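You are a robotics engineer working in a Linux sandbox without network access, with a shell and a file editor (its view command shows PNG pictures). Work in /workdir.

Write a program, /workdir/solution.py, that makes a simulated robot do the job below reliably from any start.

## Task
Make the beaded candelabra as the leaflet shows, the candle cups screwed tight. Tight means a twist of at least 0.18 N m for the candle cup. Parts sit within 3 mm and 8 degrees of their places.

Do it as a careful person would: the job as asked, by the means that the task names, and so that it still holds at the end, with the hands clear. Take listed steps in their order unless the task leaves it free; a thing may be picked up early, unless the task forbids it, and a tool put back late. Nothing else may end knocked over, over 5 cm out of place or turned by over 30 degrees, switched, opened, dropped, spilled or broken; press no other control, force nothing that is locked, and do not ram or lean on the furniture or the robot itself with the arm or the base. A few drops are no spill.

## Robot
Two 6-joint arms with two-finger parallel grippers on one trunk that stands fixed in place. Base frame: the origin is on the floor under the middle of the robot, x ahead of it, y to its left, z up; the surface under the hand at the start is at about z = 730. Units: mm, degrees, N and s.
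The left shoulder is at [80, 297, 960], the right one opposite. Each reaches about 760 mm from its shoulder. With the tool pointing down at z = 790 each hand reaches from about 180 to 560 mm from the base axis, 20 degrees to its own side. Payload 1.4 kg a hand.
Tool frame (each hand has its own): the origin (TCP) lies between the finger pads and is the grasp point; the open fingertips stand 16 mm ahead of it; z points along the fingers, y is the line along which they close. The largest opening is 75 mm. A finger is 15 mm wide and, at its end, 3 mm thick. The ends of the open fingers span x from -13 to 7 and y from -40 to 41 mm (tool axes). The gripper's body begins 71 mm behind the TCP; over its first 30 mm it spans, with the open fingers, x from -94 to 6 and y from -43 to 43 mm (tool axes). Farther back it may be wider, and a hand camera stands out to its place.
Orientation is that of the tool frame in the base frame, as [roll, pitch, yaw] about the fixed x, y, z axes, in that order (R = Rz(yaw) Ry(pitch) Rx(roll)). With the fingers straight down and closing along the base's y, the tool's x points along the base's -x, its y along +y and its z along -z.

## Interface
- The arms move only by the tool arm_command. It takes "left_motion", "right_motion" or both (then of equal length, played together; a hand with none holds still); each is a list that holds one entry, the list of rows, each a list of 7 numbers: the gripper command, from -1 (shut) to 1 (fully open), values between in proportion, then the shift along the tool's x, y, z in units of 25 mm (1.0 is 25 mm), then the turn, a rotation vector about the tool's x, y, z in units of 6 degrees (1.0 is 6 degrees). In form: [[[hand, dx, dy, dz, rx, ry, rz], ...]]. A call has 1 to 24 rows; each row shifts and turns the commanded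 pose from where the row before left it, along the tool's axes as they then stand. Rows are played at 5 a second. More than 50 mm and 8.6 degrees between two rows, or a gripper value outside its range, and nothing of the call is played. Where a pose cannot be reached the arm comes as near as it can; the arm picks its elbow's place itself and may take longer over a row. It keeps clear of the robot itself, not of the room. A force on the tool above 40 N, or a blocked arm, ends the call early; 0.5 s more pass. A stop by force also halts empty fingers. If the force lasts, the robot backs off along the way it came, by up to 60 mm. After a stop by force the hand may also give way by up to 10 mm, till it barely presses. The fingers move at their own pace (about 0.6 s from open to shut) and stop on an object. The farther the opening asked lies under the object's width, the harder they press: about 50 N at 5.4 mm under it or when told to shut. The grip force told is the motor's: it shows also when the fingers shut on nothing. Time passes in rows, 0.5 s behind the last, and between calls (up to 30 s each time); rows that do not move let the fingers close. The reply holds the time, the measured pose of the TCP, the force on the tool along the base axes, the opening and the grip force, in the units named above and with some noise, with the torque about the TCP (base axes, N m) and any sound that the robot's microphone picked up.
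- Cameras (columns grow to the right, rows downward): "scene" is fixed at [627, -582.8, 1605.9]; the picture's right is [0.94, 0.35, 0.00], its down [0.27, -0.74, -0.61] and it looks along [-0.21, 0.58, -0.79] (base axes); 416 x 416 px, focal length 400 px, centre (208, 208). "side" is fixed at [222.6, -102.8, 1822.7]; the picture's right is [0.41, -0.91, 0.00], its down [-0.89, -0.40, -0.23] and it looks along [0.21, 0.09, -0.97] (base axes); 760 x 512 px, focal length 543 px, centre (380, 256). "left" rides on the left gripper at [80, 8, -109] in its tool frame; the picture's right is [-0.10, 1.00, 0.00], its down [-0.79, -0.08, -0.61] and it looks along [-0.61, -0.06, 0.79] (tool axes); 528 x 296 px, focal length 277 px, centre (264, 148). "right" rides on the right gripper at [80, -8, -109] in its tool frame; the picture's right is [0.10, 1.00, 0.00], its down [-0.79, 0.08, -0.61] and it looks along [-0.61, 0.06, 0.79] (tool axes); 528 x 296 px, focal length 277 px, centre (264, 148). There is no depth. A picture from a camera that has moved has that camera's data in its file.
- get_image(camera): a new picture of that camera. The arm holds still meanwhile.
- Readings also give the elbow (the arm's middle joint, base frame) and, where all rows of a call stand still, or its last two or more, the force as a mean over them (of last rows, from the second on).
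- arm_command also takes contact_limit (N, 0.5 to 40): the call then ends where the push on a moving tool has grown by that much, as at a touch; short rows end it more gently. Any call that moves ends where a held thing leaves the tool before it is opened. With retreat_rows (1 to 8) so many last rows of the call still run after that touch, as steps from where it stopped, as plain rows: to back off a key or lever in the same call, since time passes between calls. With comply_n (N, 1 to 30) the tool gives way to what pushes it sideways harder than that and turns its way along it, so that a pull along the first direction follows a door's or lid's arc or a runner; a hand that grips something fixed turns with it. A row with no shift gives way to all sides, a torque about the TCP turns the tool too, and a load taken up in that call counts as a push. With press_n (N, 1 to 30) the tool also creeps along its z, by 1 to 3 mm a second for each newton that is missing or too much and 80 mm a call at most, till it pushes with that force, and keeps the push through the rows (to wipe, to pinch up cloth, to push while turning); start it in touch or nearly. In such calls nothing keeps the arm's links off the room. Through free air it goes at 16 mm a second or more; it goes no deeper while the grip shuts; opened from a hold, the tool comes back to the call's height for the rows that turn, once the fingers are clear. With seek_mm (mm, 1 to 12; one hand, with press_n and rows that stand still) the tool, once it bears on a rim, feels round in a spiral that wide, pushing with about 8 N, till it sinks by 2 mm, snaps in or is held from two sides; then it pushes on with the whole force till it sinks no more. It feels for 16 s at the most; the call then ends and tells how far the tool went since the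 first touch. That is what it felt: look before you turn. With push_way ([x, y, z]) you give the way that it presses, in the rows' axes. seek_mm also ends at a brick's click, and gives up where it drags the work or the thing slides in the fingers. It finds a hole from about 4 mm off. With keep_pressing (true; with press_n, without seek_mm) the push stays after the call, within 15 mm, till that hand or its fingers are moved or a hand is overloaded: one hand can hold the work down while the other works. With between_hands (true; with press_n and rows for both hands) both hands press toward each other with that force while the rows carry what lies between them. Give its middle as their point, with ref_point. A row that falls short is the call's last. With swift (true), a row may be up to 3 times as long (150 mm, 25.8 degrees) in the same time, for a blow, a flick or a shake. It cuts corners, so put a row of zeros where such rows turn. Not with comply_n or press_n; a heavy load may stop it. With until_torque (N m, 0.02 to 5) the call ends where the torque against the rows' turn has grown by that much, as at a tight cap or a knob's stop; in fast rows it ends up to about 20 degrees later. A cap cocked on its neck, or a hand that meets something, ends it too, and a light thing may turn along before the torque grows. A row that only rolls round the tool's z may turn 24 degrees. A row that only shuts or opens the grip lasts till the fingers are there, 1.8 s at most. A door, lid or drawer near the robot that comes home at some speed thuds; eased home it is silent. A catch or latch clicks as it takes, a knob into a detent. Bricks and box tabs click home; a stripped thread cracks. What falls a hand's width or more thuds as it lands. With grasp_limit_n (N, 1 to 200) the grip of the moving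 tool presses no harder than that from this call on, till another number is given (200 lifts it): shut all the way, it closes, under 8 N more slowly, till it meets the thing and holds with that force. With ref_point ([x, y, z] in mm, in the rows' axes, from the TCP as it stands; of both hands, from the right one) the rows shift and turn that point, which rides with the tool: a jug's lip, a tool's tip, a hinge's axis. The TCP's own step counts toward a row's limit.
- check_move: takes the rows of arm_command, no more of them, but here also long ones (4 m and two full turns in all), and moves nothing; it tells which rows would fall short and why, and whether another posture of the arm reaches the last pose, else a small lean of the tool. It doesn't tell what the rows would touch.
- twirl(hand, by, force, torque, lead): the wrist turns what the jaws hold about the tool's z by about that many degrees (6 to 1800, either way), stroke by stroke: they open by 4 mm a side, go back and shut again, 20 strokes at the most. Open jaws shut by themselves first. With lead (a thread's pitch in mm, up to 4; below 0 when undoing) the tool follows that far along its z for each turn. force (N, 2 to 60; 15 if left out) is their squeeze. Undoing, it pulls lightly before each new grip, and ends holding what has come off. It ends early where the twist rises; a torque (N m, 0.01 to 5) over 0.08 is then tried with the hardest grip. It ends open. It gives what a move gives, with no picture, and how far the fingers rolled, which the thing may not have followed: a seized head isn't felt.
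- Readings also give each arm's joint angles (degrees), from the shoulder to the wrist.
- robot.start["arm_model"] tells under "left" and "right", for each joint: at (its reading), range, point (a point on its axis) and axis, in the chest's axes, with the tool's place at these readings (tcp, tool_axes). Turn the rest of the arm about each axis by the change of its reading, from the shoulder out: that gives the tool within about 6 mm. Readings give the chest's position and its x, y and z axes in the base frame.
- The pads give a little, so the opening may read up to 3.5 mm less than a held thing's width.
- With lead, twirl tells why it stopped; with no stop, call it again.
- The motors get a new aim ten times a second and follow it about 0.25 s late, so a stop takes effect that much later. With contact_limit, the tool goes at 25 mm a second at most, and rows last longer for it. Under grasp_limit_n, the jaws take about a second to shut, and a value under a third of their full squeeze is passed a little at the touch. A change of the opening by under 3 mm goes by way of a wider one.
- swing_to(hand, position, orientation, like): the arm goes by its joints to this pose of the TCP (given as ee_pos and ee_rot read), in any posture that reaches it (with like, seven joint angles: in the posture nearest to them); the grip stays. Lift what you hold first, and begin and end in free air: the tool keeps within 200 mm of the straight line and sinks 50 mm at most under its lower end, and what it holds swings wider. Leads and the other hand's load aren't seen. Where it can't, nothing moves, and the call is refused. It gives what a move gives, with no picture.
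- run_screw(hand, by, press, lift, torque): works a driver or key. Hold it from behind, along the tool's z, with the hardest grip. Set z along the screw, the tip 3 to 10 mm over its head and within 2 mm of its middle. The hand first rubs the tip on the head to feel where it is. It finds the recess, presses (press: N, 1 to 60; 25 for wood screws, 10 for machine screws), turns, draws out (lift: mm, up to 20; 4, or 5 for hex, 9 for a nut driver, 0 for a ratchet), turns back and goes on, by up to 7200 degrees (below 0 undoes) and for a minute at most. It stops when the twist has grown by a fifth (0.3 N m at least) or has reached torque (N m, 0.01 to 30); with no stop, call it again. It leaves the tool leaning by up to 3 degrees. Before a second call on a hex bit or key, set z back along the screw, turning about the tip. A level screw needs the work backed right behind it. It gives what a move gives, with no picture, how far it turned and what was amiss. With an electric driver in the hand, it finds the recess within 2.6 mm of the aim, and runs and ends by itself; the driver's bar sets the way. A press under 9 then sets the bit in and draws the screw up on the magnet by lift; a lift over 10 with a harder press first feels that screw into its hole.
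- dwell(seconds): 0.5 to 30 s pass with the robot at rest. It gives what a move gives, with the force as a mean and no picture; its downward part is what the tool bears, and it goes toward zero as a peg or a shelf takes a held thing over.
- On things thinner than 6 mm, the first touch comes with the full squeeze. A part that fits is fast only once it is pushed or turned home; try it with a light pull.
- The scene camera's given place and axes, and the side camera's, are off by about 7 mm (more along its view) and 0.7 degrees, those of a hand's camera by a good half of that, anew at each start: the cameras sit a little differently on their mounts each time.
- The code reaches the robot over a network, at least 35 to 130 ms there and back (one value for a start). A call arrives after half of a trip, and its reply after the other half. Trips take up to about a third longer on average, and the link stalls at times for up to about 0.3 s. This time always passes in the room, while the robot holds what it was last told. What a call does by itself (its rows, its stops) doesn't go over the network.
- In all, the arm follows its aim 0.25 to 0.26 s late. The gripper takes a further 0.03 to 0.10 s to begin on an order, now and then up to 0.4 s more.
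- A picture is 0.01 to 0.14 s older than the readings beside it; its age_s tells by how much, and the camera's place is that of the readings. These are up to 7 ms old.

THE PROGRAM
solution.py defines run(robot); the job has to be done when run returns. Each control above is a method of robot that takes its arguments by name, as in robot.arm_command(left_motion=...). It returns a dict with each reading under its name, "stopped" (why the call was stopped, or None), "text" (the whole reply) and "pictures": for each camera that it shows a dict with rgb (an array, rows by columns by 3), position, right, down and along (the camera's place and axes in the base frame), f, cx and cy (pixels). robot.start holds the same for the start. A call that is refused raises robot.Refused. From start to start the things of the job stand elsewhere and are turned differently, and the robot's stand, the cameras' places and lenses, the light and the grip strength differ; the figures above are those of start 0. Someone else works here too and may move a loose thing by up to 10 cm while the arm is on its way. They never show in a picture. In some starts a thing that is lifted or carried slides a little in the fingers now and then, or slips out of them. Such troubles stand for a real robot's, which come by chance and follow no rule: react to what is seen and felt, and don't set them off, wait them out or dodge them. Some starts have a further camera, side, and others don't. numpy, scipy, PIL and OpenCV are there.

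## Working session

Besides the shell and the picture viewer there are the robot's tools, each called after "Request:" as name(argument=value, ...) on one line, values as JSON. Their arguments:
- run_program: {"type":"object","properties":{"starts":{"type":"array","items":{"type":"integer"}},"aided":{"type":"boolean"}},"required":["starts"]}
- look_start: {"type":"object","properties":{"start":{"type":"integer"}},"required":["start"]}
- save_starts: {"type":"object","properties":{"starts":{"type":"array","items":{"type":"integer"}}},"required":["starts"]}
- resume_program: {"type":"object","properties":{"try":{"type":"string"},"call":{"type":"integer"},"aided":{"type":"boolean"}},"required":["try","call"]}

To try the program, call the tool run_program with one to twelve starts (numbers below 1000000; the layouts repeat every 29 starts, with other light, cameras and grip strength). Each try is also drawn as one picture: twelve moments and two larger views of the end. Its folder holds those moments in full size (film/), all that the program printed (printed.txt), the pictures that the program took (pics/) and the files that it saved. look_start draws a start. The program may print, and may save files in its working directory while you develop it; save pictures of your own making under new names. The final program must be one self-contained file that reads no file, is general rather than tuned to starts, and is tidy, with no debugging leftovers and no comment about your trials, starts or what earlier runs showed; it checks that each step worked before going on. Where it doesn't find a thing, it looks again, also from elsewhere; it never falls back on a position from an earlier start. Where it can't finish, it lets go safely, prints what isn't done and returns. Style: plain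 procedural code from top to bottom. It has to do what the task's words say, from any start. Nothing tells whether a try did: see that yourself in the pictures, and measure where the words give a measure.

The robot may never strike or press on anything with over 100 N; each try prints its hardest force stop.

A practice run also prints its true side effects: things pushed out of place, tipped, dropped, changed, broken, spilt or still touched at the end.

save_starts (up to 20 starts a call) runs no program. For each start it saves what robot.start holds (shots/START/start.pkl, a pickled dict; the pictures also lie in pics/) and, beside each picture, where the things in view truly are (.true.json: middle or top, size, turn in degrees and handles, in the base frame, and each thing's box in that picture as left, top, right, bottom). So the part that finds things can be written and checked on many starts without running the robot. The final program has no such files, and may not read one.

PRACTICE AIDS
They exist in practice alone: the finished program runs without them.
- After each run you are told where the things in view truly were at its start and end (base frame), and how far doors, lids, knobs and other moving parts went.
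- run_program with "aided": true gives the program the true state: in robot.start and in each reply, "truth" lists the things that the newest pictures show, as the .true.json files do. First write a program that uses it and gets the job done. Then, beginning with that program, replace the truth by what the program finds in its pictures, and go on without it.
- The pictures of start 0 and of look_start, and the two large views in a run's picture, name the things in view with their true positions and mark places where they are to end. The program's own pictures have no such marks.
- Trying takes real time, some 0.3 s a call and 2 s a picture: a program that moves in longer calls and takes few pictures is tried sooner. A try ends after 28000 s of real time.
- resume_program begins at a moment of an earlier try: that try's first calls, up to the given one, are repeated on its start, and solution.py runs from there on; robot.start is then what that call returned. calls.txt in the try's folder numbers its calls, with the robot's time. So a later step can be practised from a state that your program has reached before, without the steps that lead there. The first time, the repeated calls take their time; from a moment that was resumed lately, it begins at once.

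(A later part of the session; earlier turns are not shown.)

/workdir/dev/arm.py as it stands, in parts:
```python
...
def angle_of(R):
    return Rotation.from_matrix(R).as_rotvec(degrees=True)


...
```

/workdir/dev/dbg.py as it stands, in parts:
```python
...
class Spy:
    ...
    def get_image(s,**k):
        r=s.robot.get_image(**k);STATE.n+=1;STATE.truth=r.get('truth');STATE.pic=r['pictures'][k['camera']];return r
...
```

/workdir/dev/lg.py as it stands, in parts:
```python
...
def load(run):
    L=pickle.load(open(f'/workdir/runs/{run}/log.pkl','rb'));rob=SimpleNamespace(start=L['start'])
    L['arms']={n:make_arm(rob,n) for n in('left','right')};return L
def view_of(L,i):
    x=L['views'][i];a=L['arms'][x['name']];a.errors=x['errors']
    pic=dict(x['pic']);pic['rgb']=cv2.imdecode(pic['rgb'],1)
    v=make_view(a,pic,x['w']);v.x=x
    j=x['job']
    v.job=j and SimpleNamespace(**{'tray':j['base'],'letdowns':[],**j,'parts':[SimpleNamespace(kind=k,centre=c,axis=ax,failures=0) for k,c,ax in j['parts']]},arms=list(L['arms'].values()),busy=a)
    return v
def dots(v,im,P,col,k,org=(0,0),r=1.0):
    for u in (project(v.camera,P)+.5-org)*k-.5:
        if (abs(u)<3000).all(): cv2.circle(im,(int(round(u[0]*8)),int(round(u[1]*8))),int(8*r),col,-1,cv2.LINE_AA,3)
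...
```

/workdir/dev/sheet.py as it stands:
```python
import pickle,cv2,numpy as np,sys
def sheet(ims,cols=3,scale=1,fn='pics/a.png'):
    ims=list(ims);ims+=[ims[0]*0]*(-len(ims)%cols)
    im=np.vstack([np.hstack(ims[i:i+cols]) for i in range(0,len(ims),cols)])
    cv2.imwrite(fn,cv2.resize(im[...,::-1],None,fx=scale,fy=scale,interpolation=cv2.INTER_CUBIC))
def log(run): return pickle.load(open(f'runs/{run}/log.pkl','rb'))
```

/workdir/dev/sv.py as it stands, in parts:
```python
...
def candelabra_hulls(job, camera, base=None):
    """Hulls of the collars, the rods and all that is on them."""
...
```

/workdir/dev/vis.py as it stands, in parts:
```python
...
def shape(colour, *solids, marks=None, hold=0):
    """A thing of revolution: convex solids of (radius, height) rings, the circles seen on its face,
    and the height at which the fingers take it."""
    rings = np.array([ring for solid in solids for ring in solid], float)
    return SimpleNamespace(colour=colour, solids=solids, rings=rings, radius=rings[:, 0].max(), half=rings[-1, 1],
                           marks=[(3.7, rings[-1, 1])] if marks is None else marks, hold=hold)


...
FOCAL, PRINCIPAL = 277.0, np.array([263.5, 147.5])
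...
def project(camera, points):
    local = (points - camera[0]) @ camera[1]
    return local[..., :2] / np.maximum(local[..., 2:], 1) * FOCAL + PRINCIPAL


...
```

```bash
cd /workdir && cat dev/w16.py dev/lg.py && python3 dev/w16.py 015_start55:32,37 015_start50:63,65
```

```text
from lg import *
# usage: w16 run:i,j ...  whole views, turned upright
ims=[]
for a in sys.argv[1:]:
    run,idx=a.split(':');L=load(run)
    for i in map(int,idx.split(',')):
        v=view_of(L,i);im=v.rgb[::-1,::-1,].copy()[:, 64:464]
        cv2.putText(im,f'{run[9:]}:{i}',(3,14),0,.5,(255,0,255),2);ims.append(im)
sheet(ims,min(4,len(ims)),1)
from off import *
exec(source('arm','mov','vis','cal','plan','sv','job'))
from sheet import sheet
np.set_printoptions(precision=1,suppress=True,linewidth=220,sign=' ')
def load(run):
    L=pickle.load(open(f'/workdir/runs/{run}/log.pkl','rb'));rob=SimpleNamespace(start=L['start'])
    L['arms']={n:make_arm(rob,n) for n in('left','right')};return L
def view_of(L,i):
    x=L['views'][i];a=L['arms'][x['name']];a.errors=x['errors']
    pic=dict(x['pic']);pic['rgb']=cv2.imdecode(pic['rgb'],1)
    v=make_view(a,pic,x['w']);v.x=x
    j=x['job']
    v.job=j and SimpleNamespace(**{'tray':j['base'],'letdowns':[],**j,'parts':[SimpleNamespace(kind=k,centre=c,axis=ax,failures=0) for k,c,ax in j['parts']]},arms=list(L['arms'].values()),busy=a)
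    return v
def dots(v,im,P,col,k,org=(0,0),r=1.0):
    for u in (project(v.camera,P)+.5-org)*k-.5:
        if (abs(u)<3000).all(): cv2.circle(im,(int(round(u[0]*8)),int(round(u[1]*8))),int(8*r),col,-1,cv2.LINE_AA,3)
def crop(v,c,w,h,k):
    u=project(v.camera,c);x0=int(np.clip(u[0]-w/2,0,528-w));y0=int(np.clip(u[1]-h/2,0,296-h))
    return cv2.resize(v.rgb[y0:y0+h,x0:x0+w],None,fx=k,fy=k,interpolation=cv2.INTER_CUBIC),np.array([x0,y0])
```

View /workdir/pics/a.png

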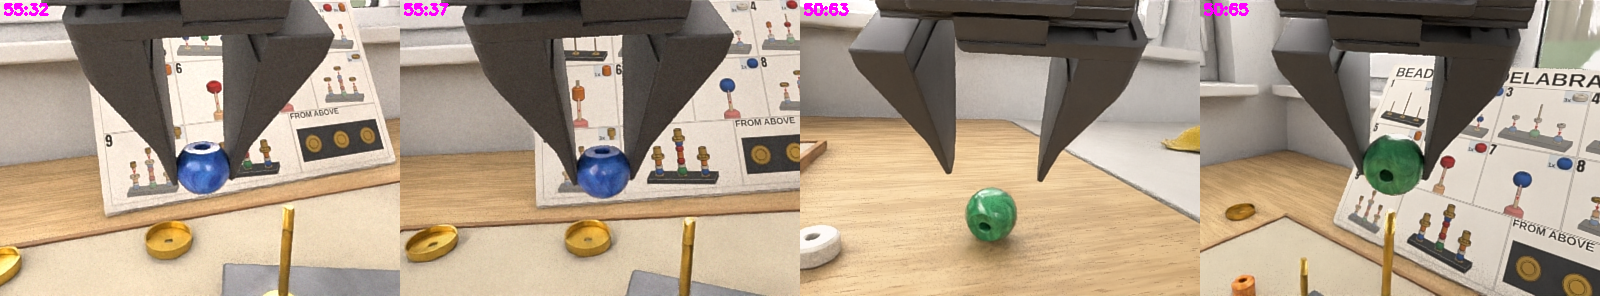

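```bash
cd /workdir && python3 dev/w16.py 015_start55:26,27,28,29 && ls runs/015_start55/film | head -20; python3 - <<'E'
import pickle,numpy as np
np.set_printoptions(precision=0,suppress=True,linewidth=200)
L=pickle.load(open('/workdir/runs/015_start55/log.pkl','rb'))
for c in L['calls']:
    if 54<c['t']<92: print(c['t'],c['who'],c['name'],c['q'],c['F'],c['M'])
E
```

```text
00_0s.png
01_23s.png
02_47s.png
03_73s.png
04_96s.png
05_120s.png
06_150s.png
07_187s.png
08_232s.png
09_274s.png
10_339s.png
11_418s.png
56.2 survey<run right [-22.   9.  99.  67.   0.  -0.] [0.6, -0.3, -0.3] [0.0, -0.01, -0.01]
67.3 travel<take left [-22.  63.  39.  35.  22. -18.] [-4.8, 3.1, -0.1] [-0.03, -0.01, -0.03]
68.3 travel<take left [-22.  69.  46.  22.  22. -18.] [-6.5, 2.8, 0.2] [0.04, 0.02, 0.0]
70.8 close_in<take left [-21.  80.  32.  25.  22. -17.] [3.0, -1.6, -0.1] [0.02, 0.03, -0.01]
71.8 steer<close_in left [-21.  83.  29.  26.  22. -17.] [3.5, -2.0, -0.7] [-0.01, 0.01, 0.01]
72.6 steer<close_in left [-21.  84.  26.  28.  22. -17.] [5.7, -2.6, -1.5] [0.01, 0.06, 0.02]
73.5 shut_jaws<take left [-21.  83.  27.  27.  22. -18.] [-3.1, 1.6, 0.2] [0.01, 0.01, 0.02]
74.9 withdraw<take left [-22.  71.  42.  23.  22. -18.] [-6.6, 2.3, 1.2] [-0.04, 0.0, 0.01]
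79.0 travel<put_down left [-46.   8. 135.  -9.  -1.   2.] [1.7, -1.5, -0.9] [0.0, 0.05, 0.0]
80.2 travel<put_down left [-47.  21. 143. -30.  -1.   2.] [0.2, 0.4, 1.4] [0.02, 0.04, 0.01]
82.0 put_down<clear_the_way left [-47.  31. 141. -37.  -1.   2.] [-1.2, 0.4, 0.7] [0.0, 0.05, 0.03]
84.0 sink<put_down left [-47.  34. 141. -42.  -1.   2.] [-1.6, 1.4, 3.8] [-0.02, 0.01, 0.01]
85.1 open_jaws<let_go left [-47.  34. 140. -41.  -1.   2.] [-0.2, 1.3, 1.3] [-0.04, -0.05, -0.01]
86.3 withdraw<let_go left [-47.  22. 144. -33.  -1.   2.] [0.5, -1.5, -2.3] [-0.04, -0.07, 0.0]
88.2 travel<take left [-46.   8. 135. -10.  -1.   2.] [-0.2, 0.4, -1.3] [-0.02, -0.01, -0.03]
90.7 travel<take left [  6.  27. 120.   5.   1.   1.] [1.7, -0.7, 0.0] [-0.01, 0.05, 0.03]
```

View /workdir/pics/a.png

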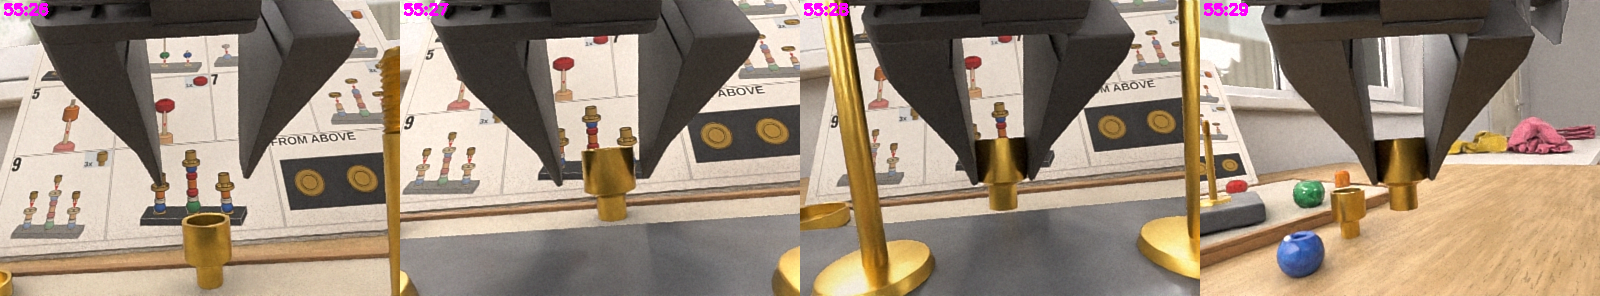

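```bash
cd /workdir && python3 - <<'E'
import cv2,numpy as np
ims=[cv2.imread(f'runs/015_start55/film/{n}.png') for n in('02_47s','03_73s','04_96s')]
print(ims[0].shape)
cv2.imwrite('pics/a.png',cv2.resize(np.hstack(ims),None,fx=1500/ims[0].shape[1]/3,fy=1500/ims[0].shape[1]/3,interpolation=cv2.INTER_CUBIC))
E
```

```text
(400, 640, 3)
```

View /workdir/pics/a.png

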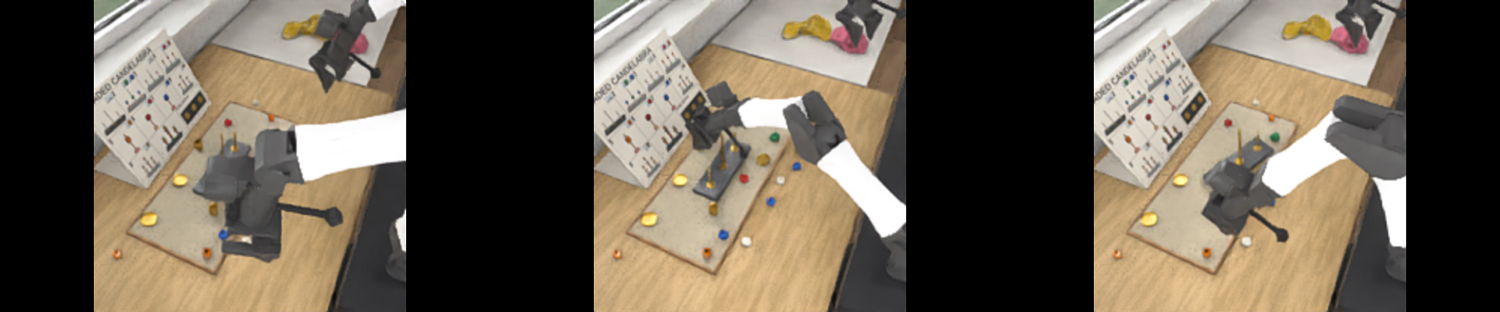

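```bash
cd /workdir && cat > dev/w22.py <<'E'
from lg import *
L=load('015_start55');ims=[]
for i in (26,27,28):
    v=view_of(L,i);print(i,v.camera[0],v.tool[0],v.x['t'])
    im=cv2.resize(v.rgb,None,fx=1,fy=1)
    for h in candelabra_hulls(v.job,v.camera): dots(v,im,h,(255,0,255),1)
    ims.append(im[::-1,::-1].copy())
sheet(ims,3,1)
E
python3 dev/w22.py; grep -n "^6[0-9]\|^5[6-9]" runs/015_start55/calls.txt | cut -c1-200 | head -12
```

```text
26 [ 537.4   95.6  817.5] [ 669.1  102.9  809.3] 68.3
27 [ 552.5   97.1  779.1] [ 684.1  105.2  769.9] 70.8
28 [ 545.7   92.7  819.4] [ 677.6   99.6  814. ] 74.9
56:56 56.2 s arm_command
57:57 67.3 s arm_command
58:58 68.3 s arm_command
59:59 68.3 s get_image
60:60 70.8 s arm_command
61:61 71.0 s get_image
62:62 71.8 s arm_command
63:63 72.6 s arm_command
64:64 73.5 s arm_command
65:65 74.9 s arm_command
66:66 75.0 s get_image
67:67 79.0 s arm_command
```

View /workdir/pics/a.png

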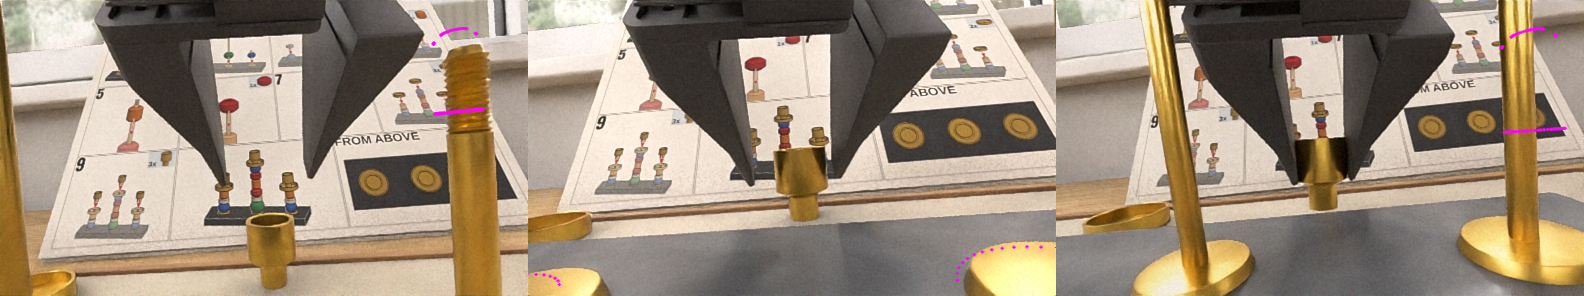

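```bash
cd /workdir && cut -c1-170 runs/014_start55/out.txt | sed -n '1p;4,20p'; for d in runs/01[45]_*; do echo "$d $(grep ' base v' $d/out.txt | tail -1 | sed 's/.*\] \[/[/') | $(grep -E 'look v[0-9]+ None' $d/out.txt | cut -c1-7 | tr '\n' ' ' | cut -c1-60) | thud $(grep -c thud $d/out.txt)"; done
```

```text
  55.5 #56 calibrated True (array([ 581.2,  146.3,    0.2]), array([ 180., -258.,  159.]), {}, [('white', 0.96), ('red', 0.96), ('orange', 0.93)])
  55.5 #56 PLAN cup () left [ 687.8  106.3  756.9] h7 t50 lift 0 cost 3.4 onto None
  66.9 #59  look v26 1.08 moved [ 0.2 -1.4 -0.2] axis [ 0.  0.  1.] 
  72.2 #63  take [  7.    0.   10.1] w 25.7
  72.2 #64  held v27 0.80 [ 5.  -0.1 12.9] lean [ 1.9  0.3] 
  72.2 #64 PUT (array([ 325.6,    5. ,  760.3]), -48, array([ 0., -0.,  1.]))
  77.1 #67  held v28 0.98 [ 3.8 -0.1 14.4] lean [ 0.3  0.6] 
  83.2 #71 PLAN 0 () None
  83.2 #71 PLAN blue (1,) left [ 473.8  346.4  749.5] h6 t32 lift 0 cost -3.0 onto -8
  87.7 #74  look v29 1.08 moved [ 0.3 -1.   0.1] axis [ 0.  0.  1.] err [ 0.1  0.4  0.6] tilt 0
  93.0 #78  take [ 2.8  0.   8. ] w 25.4
  96.6 #82  held v30 1.07 [ 2.1 -0.1  7.9] lean [-0.3  0.2] err [ 0.8  0.8 -0.6] tilt 0
  96.6 #82  rod 0.61 [-0.2 -0.6 -0.7] hl [-0.1 -0.6 -0.7]
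 102.7 #86  FEEL blue True [  0.    0.2 -13.1] F [0.0, 0.5, 0.1]
 108.0 #90  seen v31 0.85 1.1 err [ 0.9  0.3 -0.5] tilt 0
 108.0 #90 == FIT blue 1 True cpu 11
 108.0 #90 PLAN blue (-1,) left [ 381.7   34.   740.6] h-40 t32 lift 0 cost 0.8 onto -24
 111.8 #93  look v32 1.07 moved [ 0.  -0.9  0.2] axis [ 0.  0.  1.] err [-0.3  0.2  0.8] tilt 0
runs/014_start40 [ 0.5 -3.   1. ] |   93.1   | thud 0
runs/014_start41 [-1.5 -0.5  0. ] |   92.2   | thud 0
runs/014_start42 [ 0.5  0.   0.5] |  | thud 0
runs/014_start43 [-3.5  1.5  1. ] |   71.0   | thud 0
runs/014_start44  |  | thud 0
runs/014_start45 [-0.5 -1.5 -0.5] |  | thud 0
runs/014_start46 [-1.5  0.  -0.5] |  | thud 0
runs/014_start47 [ 9.5 -3.  -6. ] |  | thud 0
runs/014_start48 [-1.5 -2.5  0. ] |   97.0   | thud 0
runs/014_start49 [-5.  1.  1.] |  | thud 0
runs/014_start50  |  | thud 0
runs/014_start55 [-1.  -0.5  0. ] |  395.2   | thud 0
runs/015_start29 [-3.  -2.5 -1. ] |  | thud 0
runs/015_start30 [12. -3. -6.] |  | thud 0
runs/015_start34 [-3.5  0.5 -2.5] |  | thud 0
runs/015_start35 [-2.5  1.   0. ] |  | thud 0
runs/015_start36 [-3.  0.  0.] |  | thud 0
runs/015_start38 [-5. -2. -1.] |  100.3   325.2   | thud 0
runs/015_start43 [-1.5  1.   0.5] |  | thud 0
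runs/015_start44 [-3.5 -2.5  0.5] |  | thud 0
runs/015_start50 [ 0.5 -0.5  0.5] |  | thud 1
runs/015_start51 [-1.  -2.  -0.5] |  209.4   362.2   | thud 0
runs/015_start53 [-0.5 -3.5 -1. ] |  501.9   | thud 0
runs/015_start55 [ 0.  0.  0.] |  | thud 0
```

View /workdir/runs/015_start55/film.png

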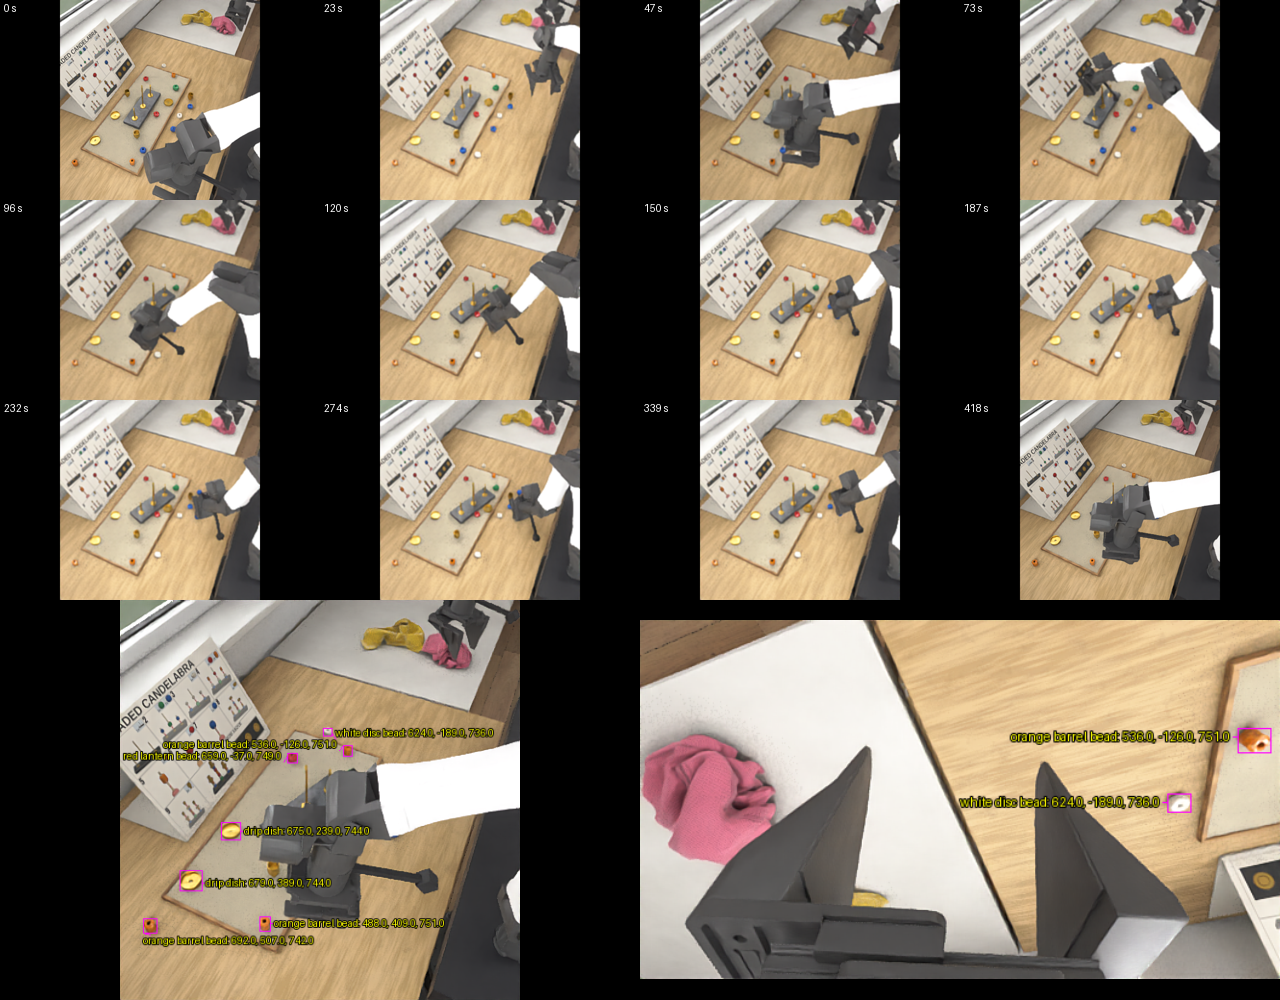

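```bash
cd /workdir && cat > dev/w22.py <<'E'
from lg import *
L=load('015_start55')
V=[view_of(L,i) for i in (26,27,28)]
print([{k:x for k,x in v.x['pic'].items() if k in('age_s','position')} for v in V])
S=cv2.SIFT_create(contrastThreshold=0.02);K=np.array([[FOCAL,0,PRINCIPAL[0]],[0,FOCAL,PRINCIPAL[1]],[0,0,1]])
F=[S.detectAndCompute(cv2.cvtColor(v.rgb,cv2.COLOR_RGB2GRAY),(v.free*255).astype(np.uint8)) for v in V]
def m(a,b): return {x.queryIdx:x.trainIdx for x,y in cv2.BFMatcher().knnMatch(F[a][1],F[b][1],k=2) if x.distance<.75*y.distance}
a,b=m(1,0),m(1,2);idx=[i for i in a if i in b]
P=[K@np.c_[v.camera[1].T,-v.camera[1].T@v.camera[0]] for v in V]
u1=np.array([F[1][0][i].pt for i in idx]);u0=np.array([F[0][0][a[i]].pt for i in idx]);u2=np.array([F[2][0][b[i]].pt for i in idx])
X=cv2.triangulatePoints(P[0],P[1],u0.T,u1.T);X=(X[:3]/X[3]).T
ok,r,t,inl=cv2.solvePnPRansac(X,u2,K,None,reprojectionError=2)
R=cv2.Rodrigues(r)[0].T;print(len(idx),len(inl),'cam',-R@t[:,0],'given',V[2].camera[0],'turn',angle_of(R@V[2].camera[1].T),np.median(X,0))
E
python3 dev/w22.py; ls runs/015_start55/ ; ls runs/015_start55/pics | sed -n 52,60p
```

```text
[{'position': array([ 539.6,   99.6,  819.5]), 'age_s': 0.019}, {'position': array([ 554.8,  100.6,  781.3]), 'age_s': 0.021}, {'position': array([ 547.9,   96.7,  821.1]), 'age_s': 0.034}]
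31 17 cam [ 520.5  108.6  800.6] given [ 545.7   92.7  819.4] turn [ 1.9  7.4 -0.4] [ 774.3  116.1  791.6]
calls.txt
film
film.png
log.pkl
out.txt
pics
printed.txt
solution.py
054_right.png
057_right.json
057_right.png
059_right.json
059_right.png
061_right.json
061_right.png
064_right.json
064_right.png
```

```bash
cd /workdir && ls runs/015_start55/pics | grep -n left | sed -n 26,40p; python3 - <<'E'
import pickle,numpy as np
np.set_printoptions(precision=1,suppress=True,linewidth=200)
for r in('014','015'):
  L=pickle.load(open(f'/workdir/runs/{r}_start55/log.pkl','rb'))
  for c in L['calls']:
    if 66<c['t']<81: print(c['t'],c['who'],c['q'],c['goal'],c['F'],c['M'])
E
python3 dev/w16.py 014_start55:26,27 015_start55:26,28
```

```text
32:030_left.png
33:032_left.json
34:032_left.png
61:069_left.json
62:069_left.png
63:071_left.json
64:071_left.png
65:077_left.json
66:077_left.png
67:081_left.json
68:081_left.png
69:090_left.json
70:090_left.png
71:092_left.json
72:092_left.png
66.9 travel<take [-22.   69.1  46.5  21.6  22.2 -17.7] [-21.9  69.   46.9  21.2  22.2 -17.8] [-0.4, -0.3, 0.5] [0.02, 0.04, -0.03]
69.3 take<clear_the_way [-21.4  78.9  34.8  23.4  22.2 -17.5] [-21.4  78.9  35.3  22.8  21.8 -17.4] [1.3, -1.3, 0.0] [-0.01, 0.02, 0.0]
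70.1 steer<take [-21.4  80.   33.8  23.2  22.2 -17.5] [-21.4  79.7  34.8  22.4  21.9 -17.5] [0.5, -0.8, 0.4] [0.04, 0.01, -0.01]
71.0 shut_jaws<take [-21.4  79.8  34.3  22.7  21.9 -17.4] [-21.4  79.7  34.8  22.4  21.9 -17.5] [2.9, -0.9, 1.0] [0.01, 0.04, 0.01]
72.2 withdraw<take [-22.   70.1  45.9  21.6  22.1 -17.7] [-22.1  69.6  46.1  21.5  22.4 -18. ] [-0.1, 0.1, -1.9] [-0.05, -0.02, -0.01]
75.5 travel<put_down [-45.6  -4.9 124.7  13.8  -1.1   3.1] [-45.8  -5.2 125.3  13.3  -1.2   2.9] [1.0, -1.7, -0.3] [-0.03, -0.02, 0.02]
77.1 travel<put_down [-46.   20.1 143.  -29.3  -0.8   2.8] [-46.1  20.7 143.4 -30.7  -1.    2.8] [0.5, 1.0, 1.5] [0.02, 0.07, 0.02]
78.9 put_down<clear_the_way [-46.2  29.7 140.5 -36.3  -0.7   2.7] [-46.2  30.2 140.6 -37.3  -0.9   2.7] [-0.9, 2.0, 0.4] [0.02, 0.02, 0.01]
80.9 sink<put_down [-46.3  32.5 140.3 -39.5  -0.7   2.7] [-46.2  33.2 140.5 -40.2  -0.8   2.7] [-1.4, 1.4, 2.8] [0.05, 0.03, 0.02]
67.3 travel<take [-22.   63.4  39.1  35.1  22.5 -17.8] [-22.   63.   40.7  33.6  22.4 -17.9] [-4.8, 3.1, -0.1] [-0.03, -0.01, -0.03]
68.3 travel<take [-22.1  69.4  45.7  22.3  22.5 -17.9] [-22.   69.1  46.7  21.4  22.3 -17.9] [-6.5, 2.8, 0.2] [0.04, 0.02, 0.0]
70.8 close_in<take [-21.4  80.3  32.2  24.8  22.2 -17.4] [-21.3  79.4  34.5  23.2  21.9 -17.4] [3.0, -1.6, -0.1] [0.02, 0.03, -0.01]
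71.8 steer<close_in [-21.4  82.9  28.6  26.2  22.3 -17.4] [-21.4  81.8  30.7  24.5  21.9 -17.4] [3.5, -2.0, -0.7] [-0.01, 0.01, 0.01]
72.6 steer<close_in [-21.4  83.8  26.   27.8  22.2 -17.4] [-21.4  83.1  27.4  26.5  21.9 -17.4] [5.7, -2.6, -1.5] [0.01, 0.06, 0.02]
73.5 shut_jaws<take [-21.5  83.4  27.2  26.7  22.3 -17.5] [-21.4  83.1  27.4  26.5  21.9 -17.4] [-3.1, 1.6, 0.2] [0.01, 0.01, 0.02]
74.9 withdraw<take [-22.   71.1  42.1  22.7  22.3 -17.7] [-22.1  71.6  41.7  24.   22.4 -17.9] [-6.6, 2.3, 1.2] [-0.04, 0.0, 0.01]
79.0 travel<put_down [-46.4   8.3 134.5  -8.5  -0.7   2.1] [-46.2   8.2 134.4  -9.   -0.8   2.7] [1.7, -1.5, -0.9] [0.0, 0.05, 0.0]
80.2 travel<put_down [-46.6  21.5 143.2 -30.5  -0.6   2.1] [-46.3  21.6 143.5 -31.5  -0.8   2.7] [0.2, 0.4, 1.4] [0.02, 0.04, 0.01]
```

View /workdir/pics/a.png

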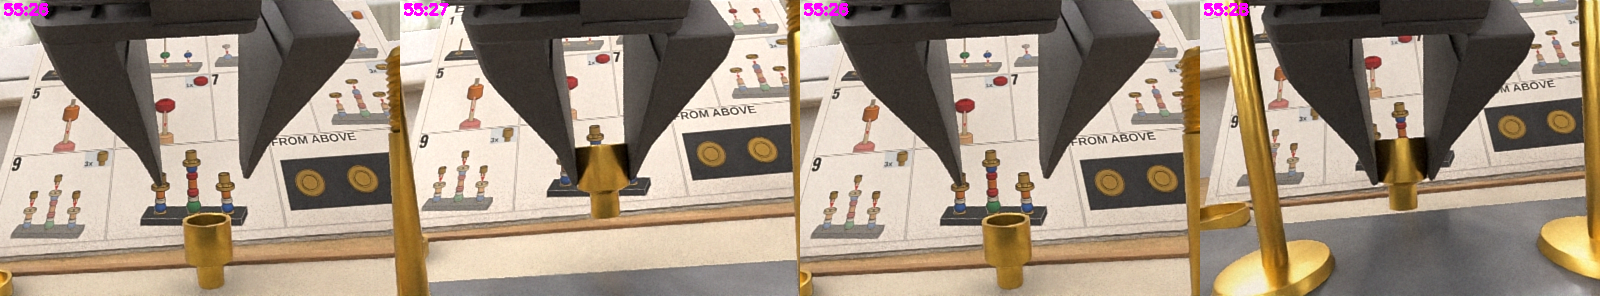

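```bash
cd /workdir && cat > dev/w22.py <<'E'
from lg import *
import glob
S=cv2.SIFT_create(contrastThreshold=0.02)
for run in sorted(f.split('/')[-1] for f in glob.glob('runs/01[45]_*')):
    L=load(run);X=L['views'];n=0
    for i,x in enumerate(X):
        if x['who'].startswith('put_down') and X[i-1]['who'].startswith(('look_closely','close_in')):
            j=i-1-X[i-1]['who'].startswith('close_in');a,b=view_of(L,j),view_of(L,i)
            F=[S.detectAndCompute(cv2.cvtColor(v.rgb,cv2.COLOR_RGB2GRAY),cv2.erode((v.free*255).astype(np.uint8),np.ones((15,15)))) for v in (a,b)]
            M=[(F[0][0][p.queryIdx].pt,F[1][0][p.trainIdx].pt) for p,q in cv2.BFMatcher().knnMatch(F[0][1],F[1][1],k=2) if p.distance<.7*q.distance]
            if len(M)<4: continue
            u,w=np.array(M).transpose(1,0,2);P=a.camera[0]+np.c_[(u-PRINCIPAL)/FOCAL,np.ones(len(u))]@a.camera[1].T*300
            print(run,i,len(M),'px off',np.median(w-project(b.camera,P),0),'q',b.q,'dq',b.q-a.q,x['pic']['age_s'])
E
python3 dev/w22.py
```

```text
014_start44 34 122 px off [-0.1 -0.4] q [ -6.5  69.9  45.8  64.2  57.7 -96.1] dq [ 0.1  0.5 -0.1 -0.3  0.3 -0.1] 0.043
014_start45 27 118 px off [ 3.6  3.2] q [  5.3  70.3  51.8   2.5 -22.5  17.6] dq [-0.1  0.3  0.6 -0.4  0.1 -0.1] 0.092
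014_start46 27 170 px off [-0.8  3.7] q [ 19.4  65.3  53.1  14.9  15.4 -12.5] dq [ 0.1  1.2 -0.8  0.   0.   0. ] 0.037
014_start47 57 51 px off [ 0.2  1. ] q [ -2.4  66.   50.2  66.6  42.3 -94.5] dq [-0.   0.7 -1.3  1.1  0.3 -0.2] 0.031
014_start50 27 70 px off [ 0.7  0.9] q [-1.8 63.6 56.6 21.7 -1.1  1.7] dq [ 0.   1.  -0.1 -0.4  0.   0.1] 0.018
014_start55 27 162 px off [-4.5 16.7] q [-22.1  70.2  45.9  21.5  22.2 -17.6] dq [-0.1  1.  -0.3 -0.1 -0.2  0. ] 0.043
015_start30 74 103 px off [-1.3  0.3] q [-23.5  16.7 135.4   1.6   9.9 -24.5] dq [ 0.2  1.3 -0.5 -0.6  0.1  0.7] 0.092
015_start34 65 161 px off [-1.8  0.5] q [-33.   14.6 150.9 -20.   32.2 -37.8] dq [-0.5 -0.9  1.5 -0.6  0.  -0.5] 0.049
015_start35 71 101 px off [ 0.2 -1.1] q [ 33.2  13.8 149.9 -24.6 -21.6  27.3] dq [ 0.2  0.9 -0.2 -0.6 -0.1 -0.2] 0.044
015_start44 37 91 px off [-1.  -0.8] q [  1.3  64.8  48.2  59.8  33.7 -85.1] dq [ 0.3  0.5 -0.5 -0.1 -0.1  0.6] 0.017
015_start44 98 67 px off [ 1.8  0.7] q [ 38.8  33.5 108.6  -3.3  -7.4  11.7] dq [-0.   0.1  0.8 -0.5  0.1 -0. ] 0.02
015_start50 28 51 px off [ 1.5  2.1] q [-1.8 64.5 55.5 21.9 -1.   1.5] dq [-0.1  0.9  0.9 -1.5  0.4 -0. ] 0.031
015_start53 139 103 px off [ 1.5 -0. ] q [ -3.8  19.8 139.    2.8 -43.9  65.4] dq [ 1.3  0.6 -0.2  1.  -0.1  1.6] 0.031
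015_start55 28 91 px off [-10.6  59.1] q [-22.   71.2  42.   22.7  22.4 -17.6] dq [ 0.   1.7 -3.8  0.7 -0.2  0.1] 0.034
```

```bash
cd /workdir && cp solution.py /tmp/sol_keep.py && cat > solution.py <<'E'
import numpy as np, cv2
def run(robot):
    keys=('time','left_ee_pos','left_ee_rot','left_wrist_force','left_moment','left_joint angles','left_elbow','chest position')
    def show(r): print([r.get(k) for k in keys], r['stopped'])
    show(robot.start)
    ims=[]
    for i in range(3):
        r=robot.get_image(camera='left');p=r['pictures']['left'];ims.append(p['rgb'][::-1,::-1]);print(p['position'],p['age_s'])
        show(robot.dwell(seconds=1.0))
    cv2.imwrite('three.png',np.hstack(ims)[...,::-1])
    for c in ('scene','side'):
        try: robot.get_image(camera=c)
        except robot.Refused: pass
E
```

```text
(no output)
```

Request:
resume_program(try="015_start55", call=65)

```text
start 55: the program ran to its end; ended at 80 s after 8 calls; force stops 0; side effects: candle cup1 is still touched; picture: runs/016_start55/film.png
truly, at the start (base frame, mm): blue round bead middle [404.0, 190.0, 740.0], turned -89.0 degrees; white disc bead middle [624.0, -189.0, 736.0], turned 176.0 degrees; orange barrel bead middle [692.0, 507.0, 742.0], turned 88.0 degrees; drip dish middle [676.0, 239.0, 744.0], turned 83.0 degrees; green large round bead middle [490.0, -43.0, 752.0], turned -55.0 degrees; white disc bead middle [414.0, 331.0, 736.0], turned -42.0 degrees; red lantern bead middle [506.0, 153.0, 749.0], turned 101.0 degrees; orange barrel bead middle [488.0, 409.0, 751.0], turned 135.0 degrees; red lantern bead middle [660.0, -37.0, 749.0], turned 114.0 degrees; blue round bead middle [474.0, 345.0, 749.0], turned -98.0 degrees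; drip dish middle [680.0, 389.0, 744.0], turned 24.0 degrees; blue round bead middle [382.0, 33.0, 740.0], turned -9.0 degrees; white disc bead middle [408.0, 105.0, 736.0], turned -44.0 degrees; orange barrel bead middle [537.0, -126.0, 751.0], turned 41.0 degrees; drip dish middle [486.0, 58.0, 744.0], turned 169.0 degrees; candle cup middle [402.0, -21.0, 748.0], turned -93.0 degrees
truly, at the end (base frame, mm): blue round bead middle [404.0, 190.0, 740.0], turned -89.0 degrees; white disc bead middle [624.0, -189.0, 736.0], turned 176.0 degrees; orange barrel bead middle [692.0, 507.0, 742.0], turned 88.0 degrees; drip dish middle [676.0, 239.0, 744.0], turned 83.0 degrees; green large round bead middle [490.0, -43.0, 752.0], turned -55.0 degrees; white disc bead middle [414.0, 331.0, 736.0], turned -42.0 degrees; red lantern bead middle [506.0, 153.0, 749.0], turned 101.0 degrees; orange barrel bead middle [488.0, 409.0, 751.0], turned 135.0 degrees; red lantern bead middle [660.0, -37.0, 749.0], turned 114.0 degrees; blue round bead middle [474.0, 345.0, 749.0], turned -98.0 degrees; drip dish middle [680.0, 389.0, 744.0], turned 24.0 degrees; blue round bead middle [382.0, 33.0, 740.0], turned -9.0 degrees; white disc bead middle [408.0, 105.0, 736.0], turned -44.0 degrees; orange barrel bead middle [537.0, -126.0, 751.0], turned 41.0 degrees; drip dish middle [486.0, 58.0, 744.0], turned 169.0 degrees; candle cup middle [402.0, -21.0, 748.0], turned -93.0 degrees
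[74.9, [682.3, 103.0, 808.1], [175.9, 48.3, -177.0], [-5.8, 2.5, -0.2], [-0.04, 0.0, -0.01], [22.0, 71.0, 0.0, 42.2, 22.6, 112.3, 17.7], [310.0, 199.0, 1046.1], [-0.1, 0.0, 960.0]] None
[547.9  96.6 821.3] 0.024
[76.5, [679.4, 104.1, 804.2], [175.3, 47.3, -177.5], [-6.1, 3.7, -0.6], [-0.02, -0.05, 0.02], [22.0, 71.4, 0.0, 41.8, 23.6, 112.3, 17.7], [310.1, 198.8, 1043.9], [-0.1, 0.0, 960.0]] None
[545.1  97.4 819.3] 0.037
[78.1, [679.4, 104.1, 804.2], [175.3, 47.4, -177.5], [-5.8, 2.7, 0.3], [-0.03, 0.0, -0.01], [22.0, 71.4, 0.0, 41.8, 23.7, 112.3, 17.7], [310.1, 198.8, 1043.9], [-0.1, 0.0, 960.0]] None
[545.2  97.4 819.3] 0.036
[79.8, [679.5, 104.0, 804.2], [175.3, 47.4, -177.5], [-4.8, 1.7, 0.3], [0.02, -0.01, -0.03], [22.0, 71.4, 0.0, 41.8, 23.7, 112.3, 17.7], [311.1, 199.0, 1044.0], [-0.1, 0.0, 960.0]] None
```

```bash
cd /workdir && ls runs/016_start55 runs/016_start55/pics | tail -22; python3 - <<'E'
import cv2,glob,numpy as np
a=cv2.imread('runs/016_start55/three.png')
fs=sorted(glob.glob('runs/016_start55/pics/*s[ci][ed]*.png'))[-2:];print(fs)
b=[cv2.imread(f) for f in fs];b=np.hstack([cv2.resize(x,None,fx=600/x.shape[0],fy=600/x.shape[0],interpolation=cv2.INTER_CUBIC) for x in b])
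w=max(a.shape[1],b.shape[1]);pad=lambda x:np.pad(x,((0,0),(0,w-x.shape[1]),(0,0)))
cv2.imwrite('pics/a.png',np.vstack([pad(a),pad(b)]))
E
```

```text
runs/016_start55:
calls.txt
film
film.png
pics
printed.txt
solution.py
three.png

runs/016_start55/pics:
078_left.json
078_left.png
080_left.json
080_left.png
083_left.json
083_left.png
085_scene.json
085_scene.png
086_side.json
086_side.png
['runs/016_start55/pics/085_scene.png', 'runs/016_start55/pics/086_side.png']
```

View /workdir/pics/a.png

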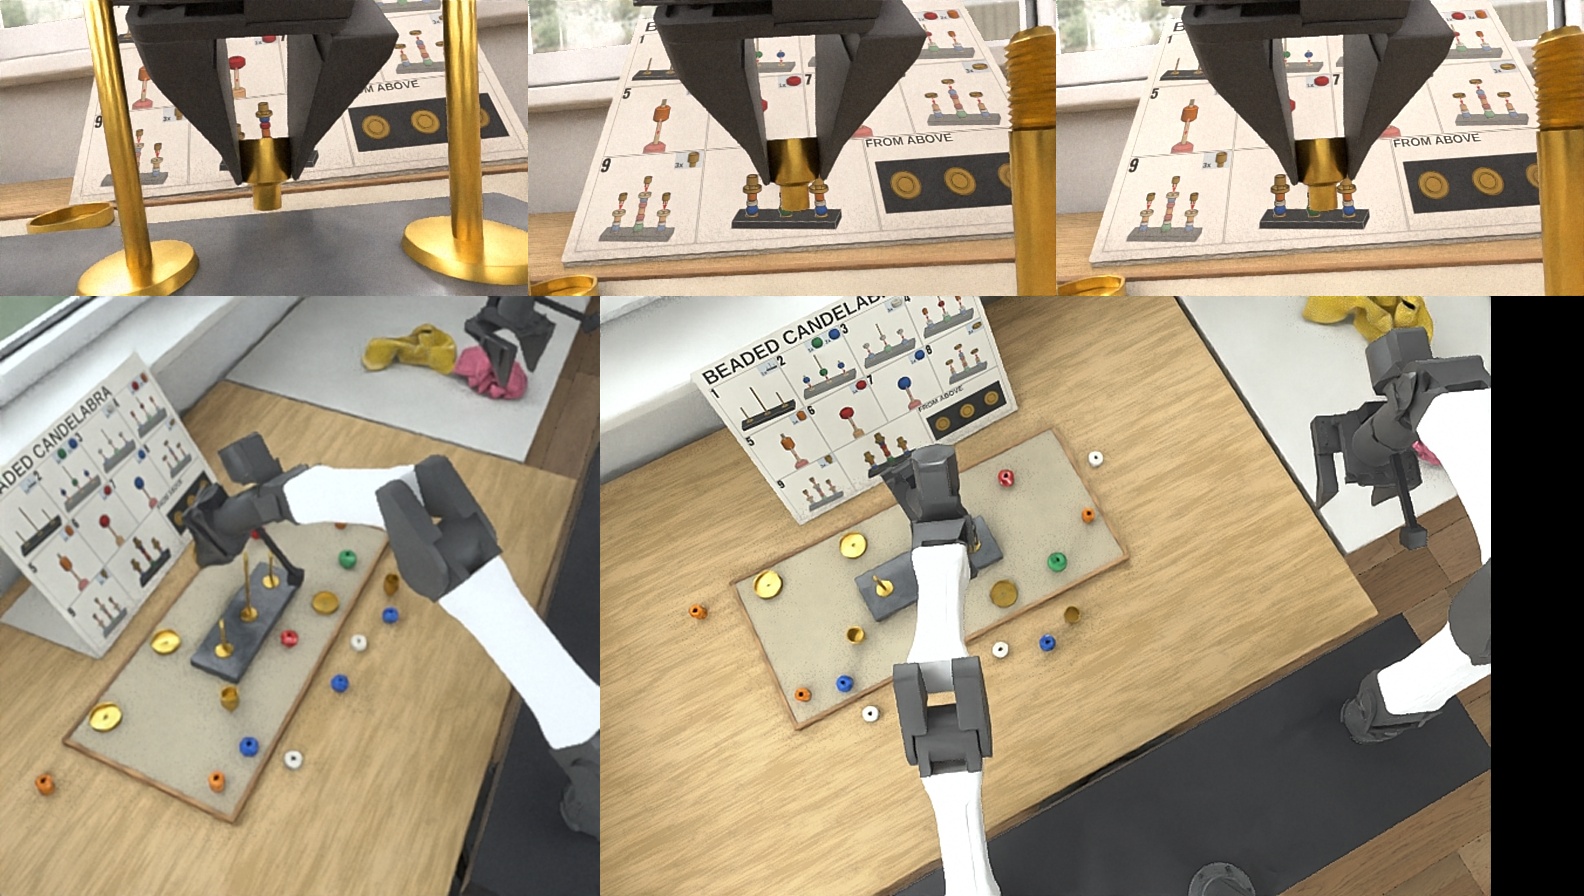

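```bash
cd /workdir && cat > solution.py <<'E'
import numpy as np, cv2
def run(robot):
    ims=[]
    for i in range(12):
        r=robot.get_image(camera='left');p=r['pictures']['left'];ims.append(cv2.resize(p['rgb'][::-1,::-1],None,fx=.75,fy=.75,interpolation=cv2.INTER_AREA));print(r.get('time'),p['position'],p['age_s'])
    cv2.imwrite('three.png',np.vstack([np.hstack(ims[i:i+4]) for i in(0,4,8)])[...,::-1])
E
```

```text
(no output)
```

Request:
resume_program(try="015_start55", call=65)

```text
start 55: the program ran to its end; ended at 76 s after 12 calls; force stops 0; side effects: candle cup1 is still touched; picture: runs/017_start55/film.png
truly, at the start (base frame, mm): blue round bead middle [404.0, 190.0, 740.0], turned -89.0 degrees; white disc bead middle [624.0, -189.0, 736.0], turned 176.0 degrees; orange barrel bead middle [692.0, 507.0, 742.0], turned 88.0 degrees; drip dish middle [676.0, 239.0, 744.0], turned 83.0 degrees; green large round bead middle [490.0, -43.0, 752.0], turned -55.0 degrees; white disc bead middle [414.0, 331.0, 736.0], turned -42.0 degrees; red lantern bead middle [506.0, 153.0, 749.0], turned 101.0 degrees; orange barrel bead middle [488.0, 409.0, 751.0], turned 135.0 degrees; red lantern bead middle [660.0, -37.0, 749.0], turned 114.0 degrees; blue round bead middle [474.0, 345.0, 749.0], turned -98.0 degrees; drip dish middle [680.0, 389.0, 744.0], turned 24.0 degrees; blue round bead middle [382.0, 33.0, 740.0], turned -9.0 degrees; white disc bead middle [408.0, 105.0, 736.0], turned -44.0 degrees; orange barrel bead middle [537.0, -126.0, 751.0], turned 41.0 degrees; drip dish middle [486.0, 58.0, 744.0], turned 169.0 degrees; candle cup middle [402.0, -21.0, 748.0], turned -93.0 degrees
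truly, at the end (base frame, mm): blue round bead middle [404.0, 190.0, 740.0], turned -89.0 degrees; white disc bead middle [624.0, -189.0, 736.0], turned 176.0 degrees; orange barrel bead middle [692.0, 507.0, 742.0], turned 88.0 degrees; drip dish middle [676.0, 239.0, 744.0], turned 83.0 degrees; green large round bead middle [490.0, -43.0, 752.0], turned -55.0 degrees; white disc bead middle [414.0, 331.0, 736.0], turned -42.0 degrees; red lantern bead middle [506.0, 153.0, 749.0], turned 101.0 degrees; orange barrel bead middle [488.0, 409.0, 751.0], turned 135.0 degrees; red lantern bead middle [660.0, -37.0, 749.0], turned 114.0 degrees; blue round bead middle [474.0, 345.0, 749.0], turned -98.0 degrees; drip dish middle [680.0, 389.0, 744.0], turned 24.0 degrees; blue round bead middle [382.0, 33.0, 740.0], turned -9.0 degrees; white disc bead middle [408.0, 105.0, 736.0], turned -44.0 degrees; orange barrel bead middle [537.0, -126.0, 751.0], turned 41.0 degrees; drip dish middle [486.0, 58.0, 744.0], turned 169.0 degrees; candle cup middle [402.0, -21.0, 748.0], turned -93.0 degrees
None [547.9  96.6 821.3] 0.024
None [546.9  96.9 818.8] 0.028
None [546.1  97.5 818. ] 0.021
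None [544.9  97.6 818.2] 0.021
None [544.7  97.7 818.3] 0.038
None [544.5  98.  818.3] 0.031
None [544.4  98.  818.3] 0.015
None [544.4  98.  818.3] 0.042
None [544.3  98.  818.2] 0.025
None [544.2  98.  818.2] 0.028
None [544.2  98.  818.2] 0.032
None [544.3  98.  818.3] 0.015
```

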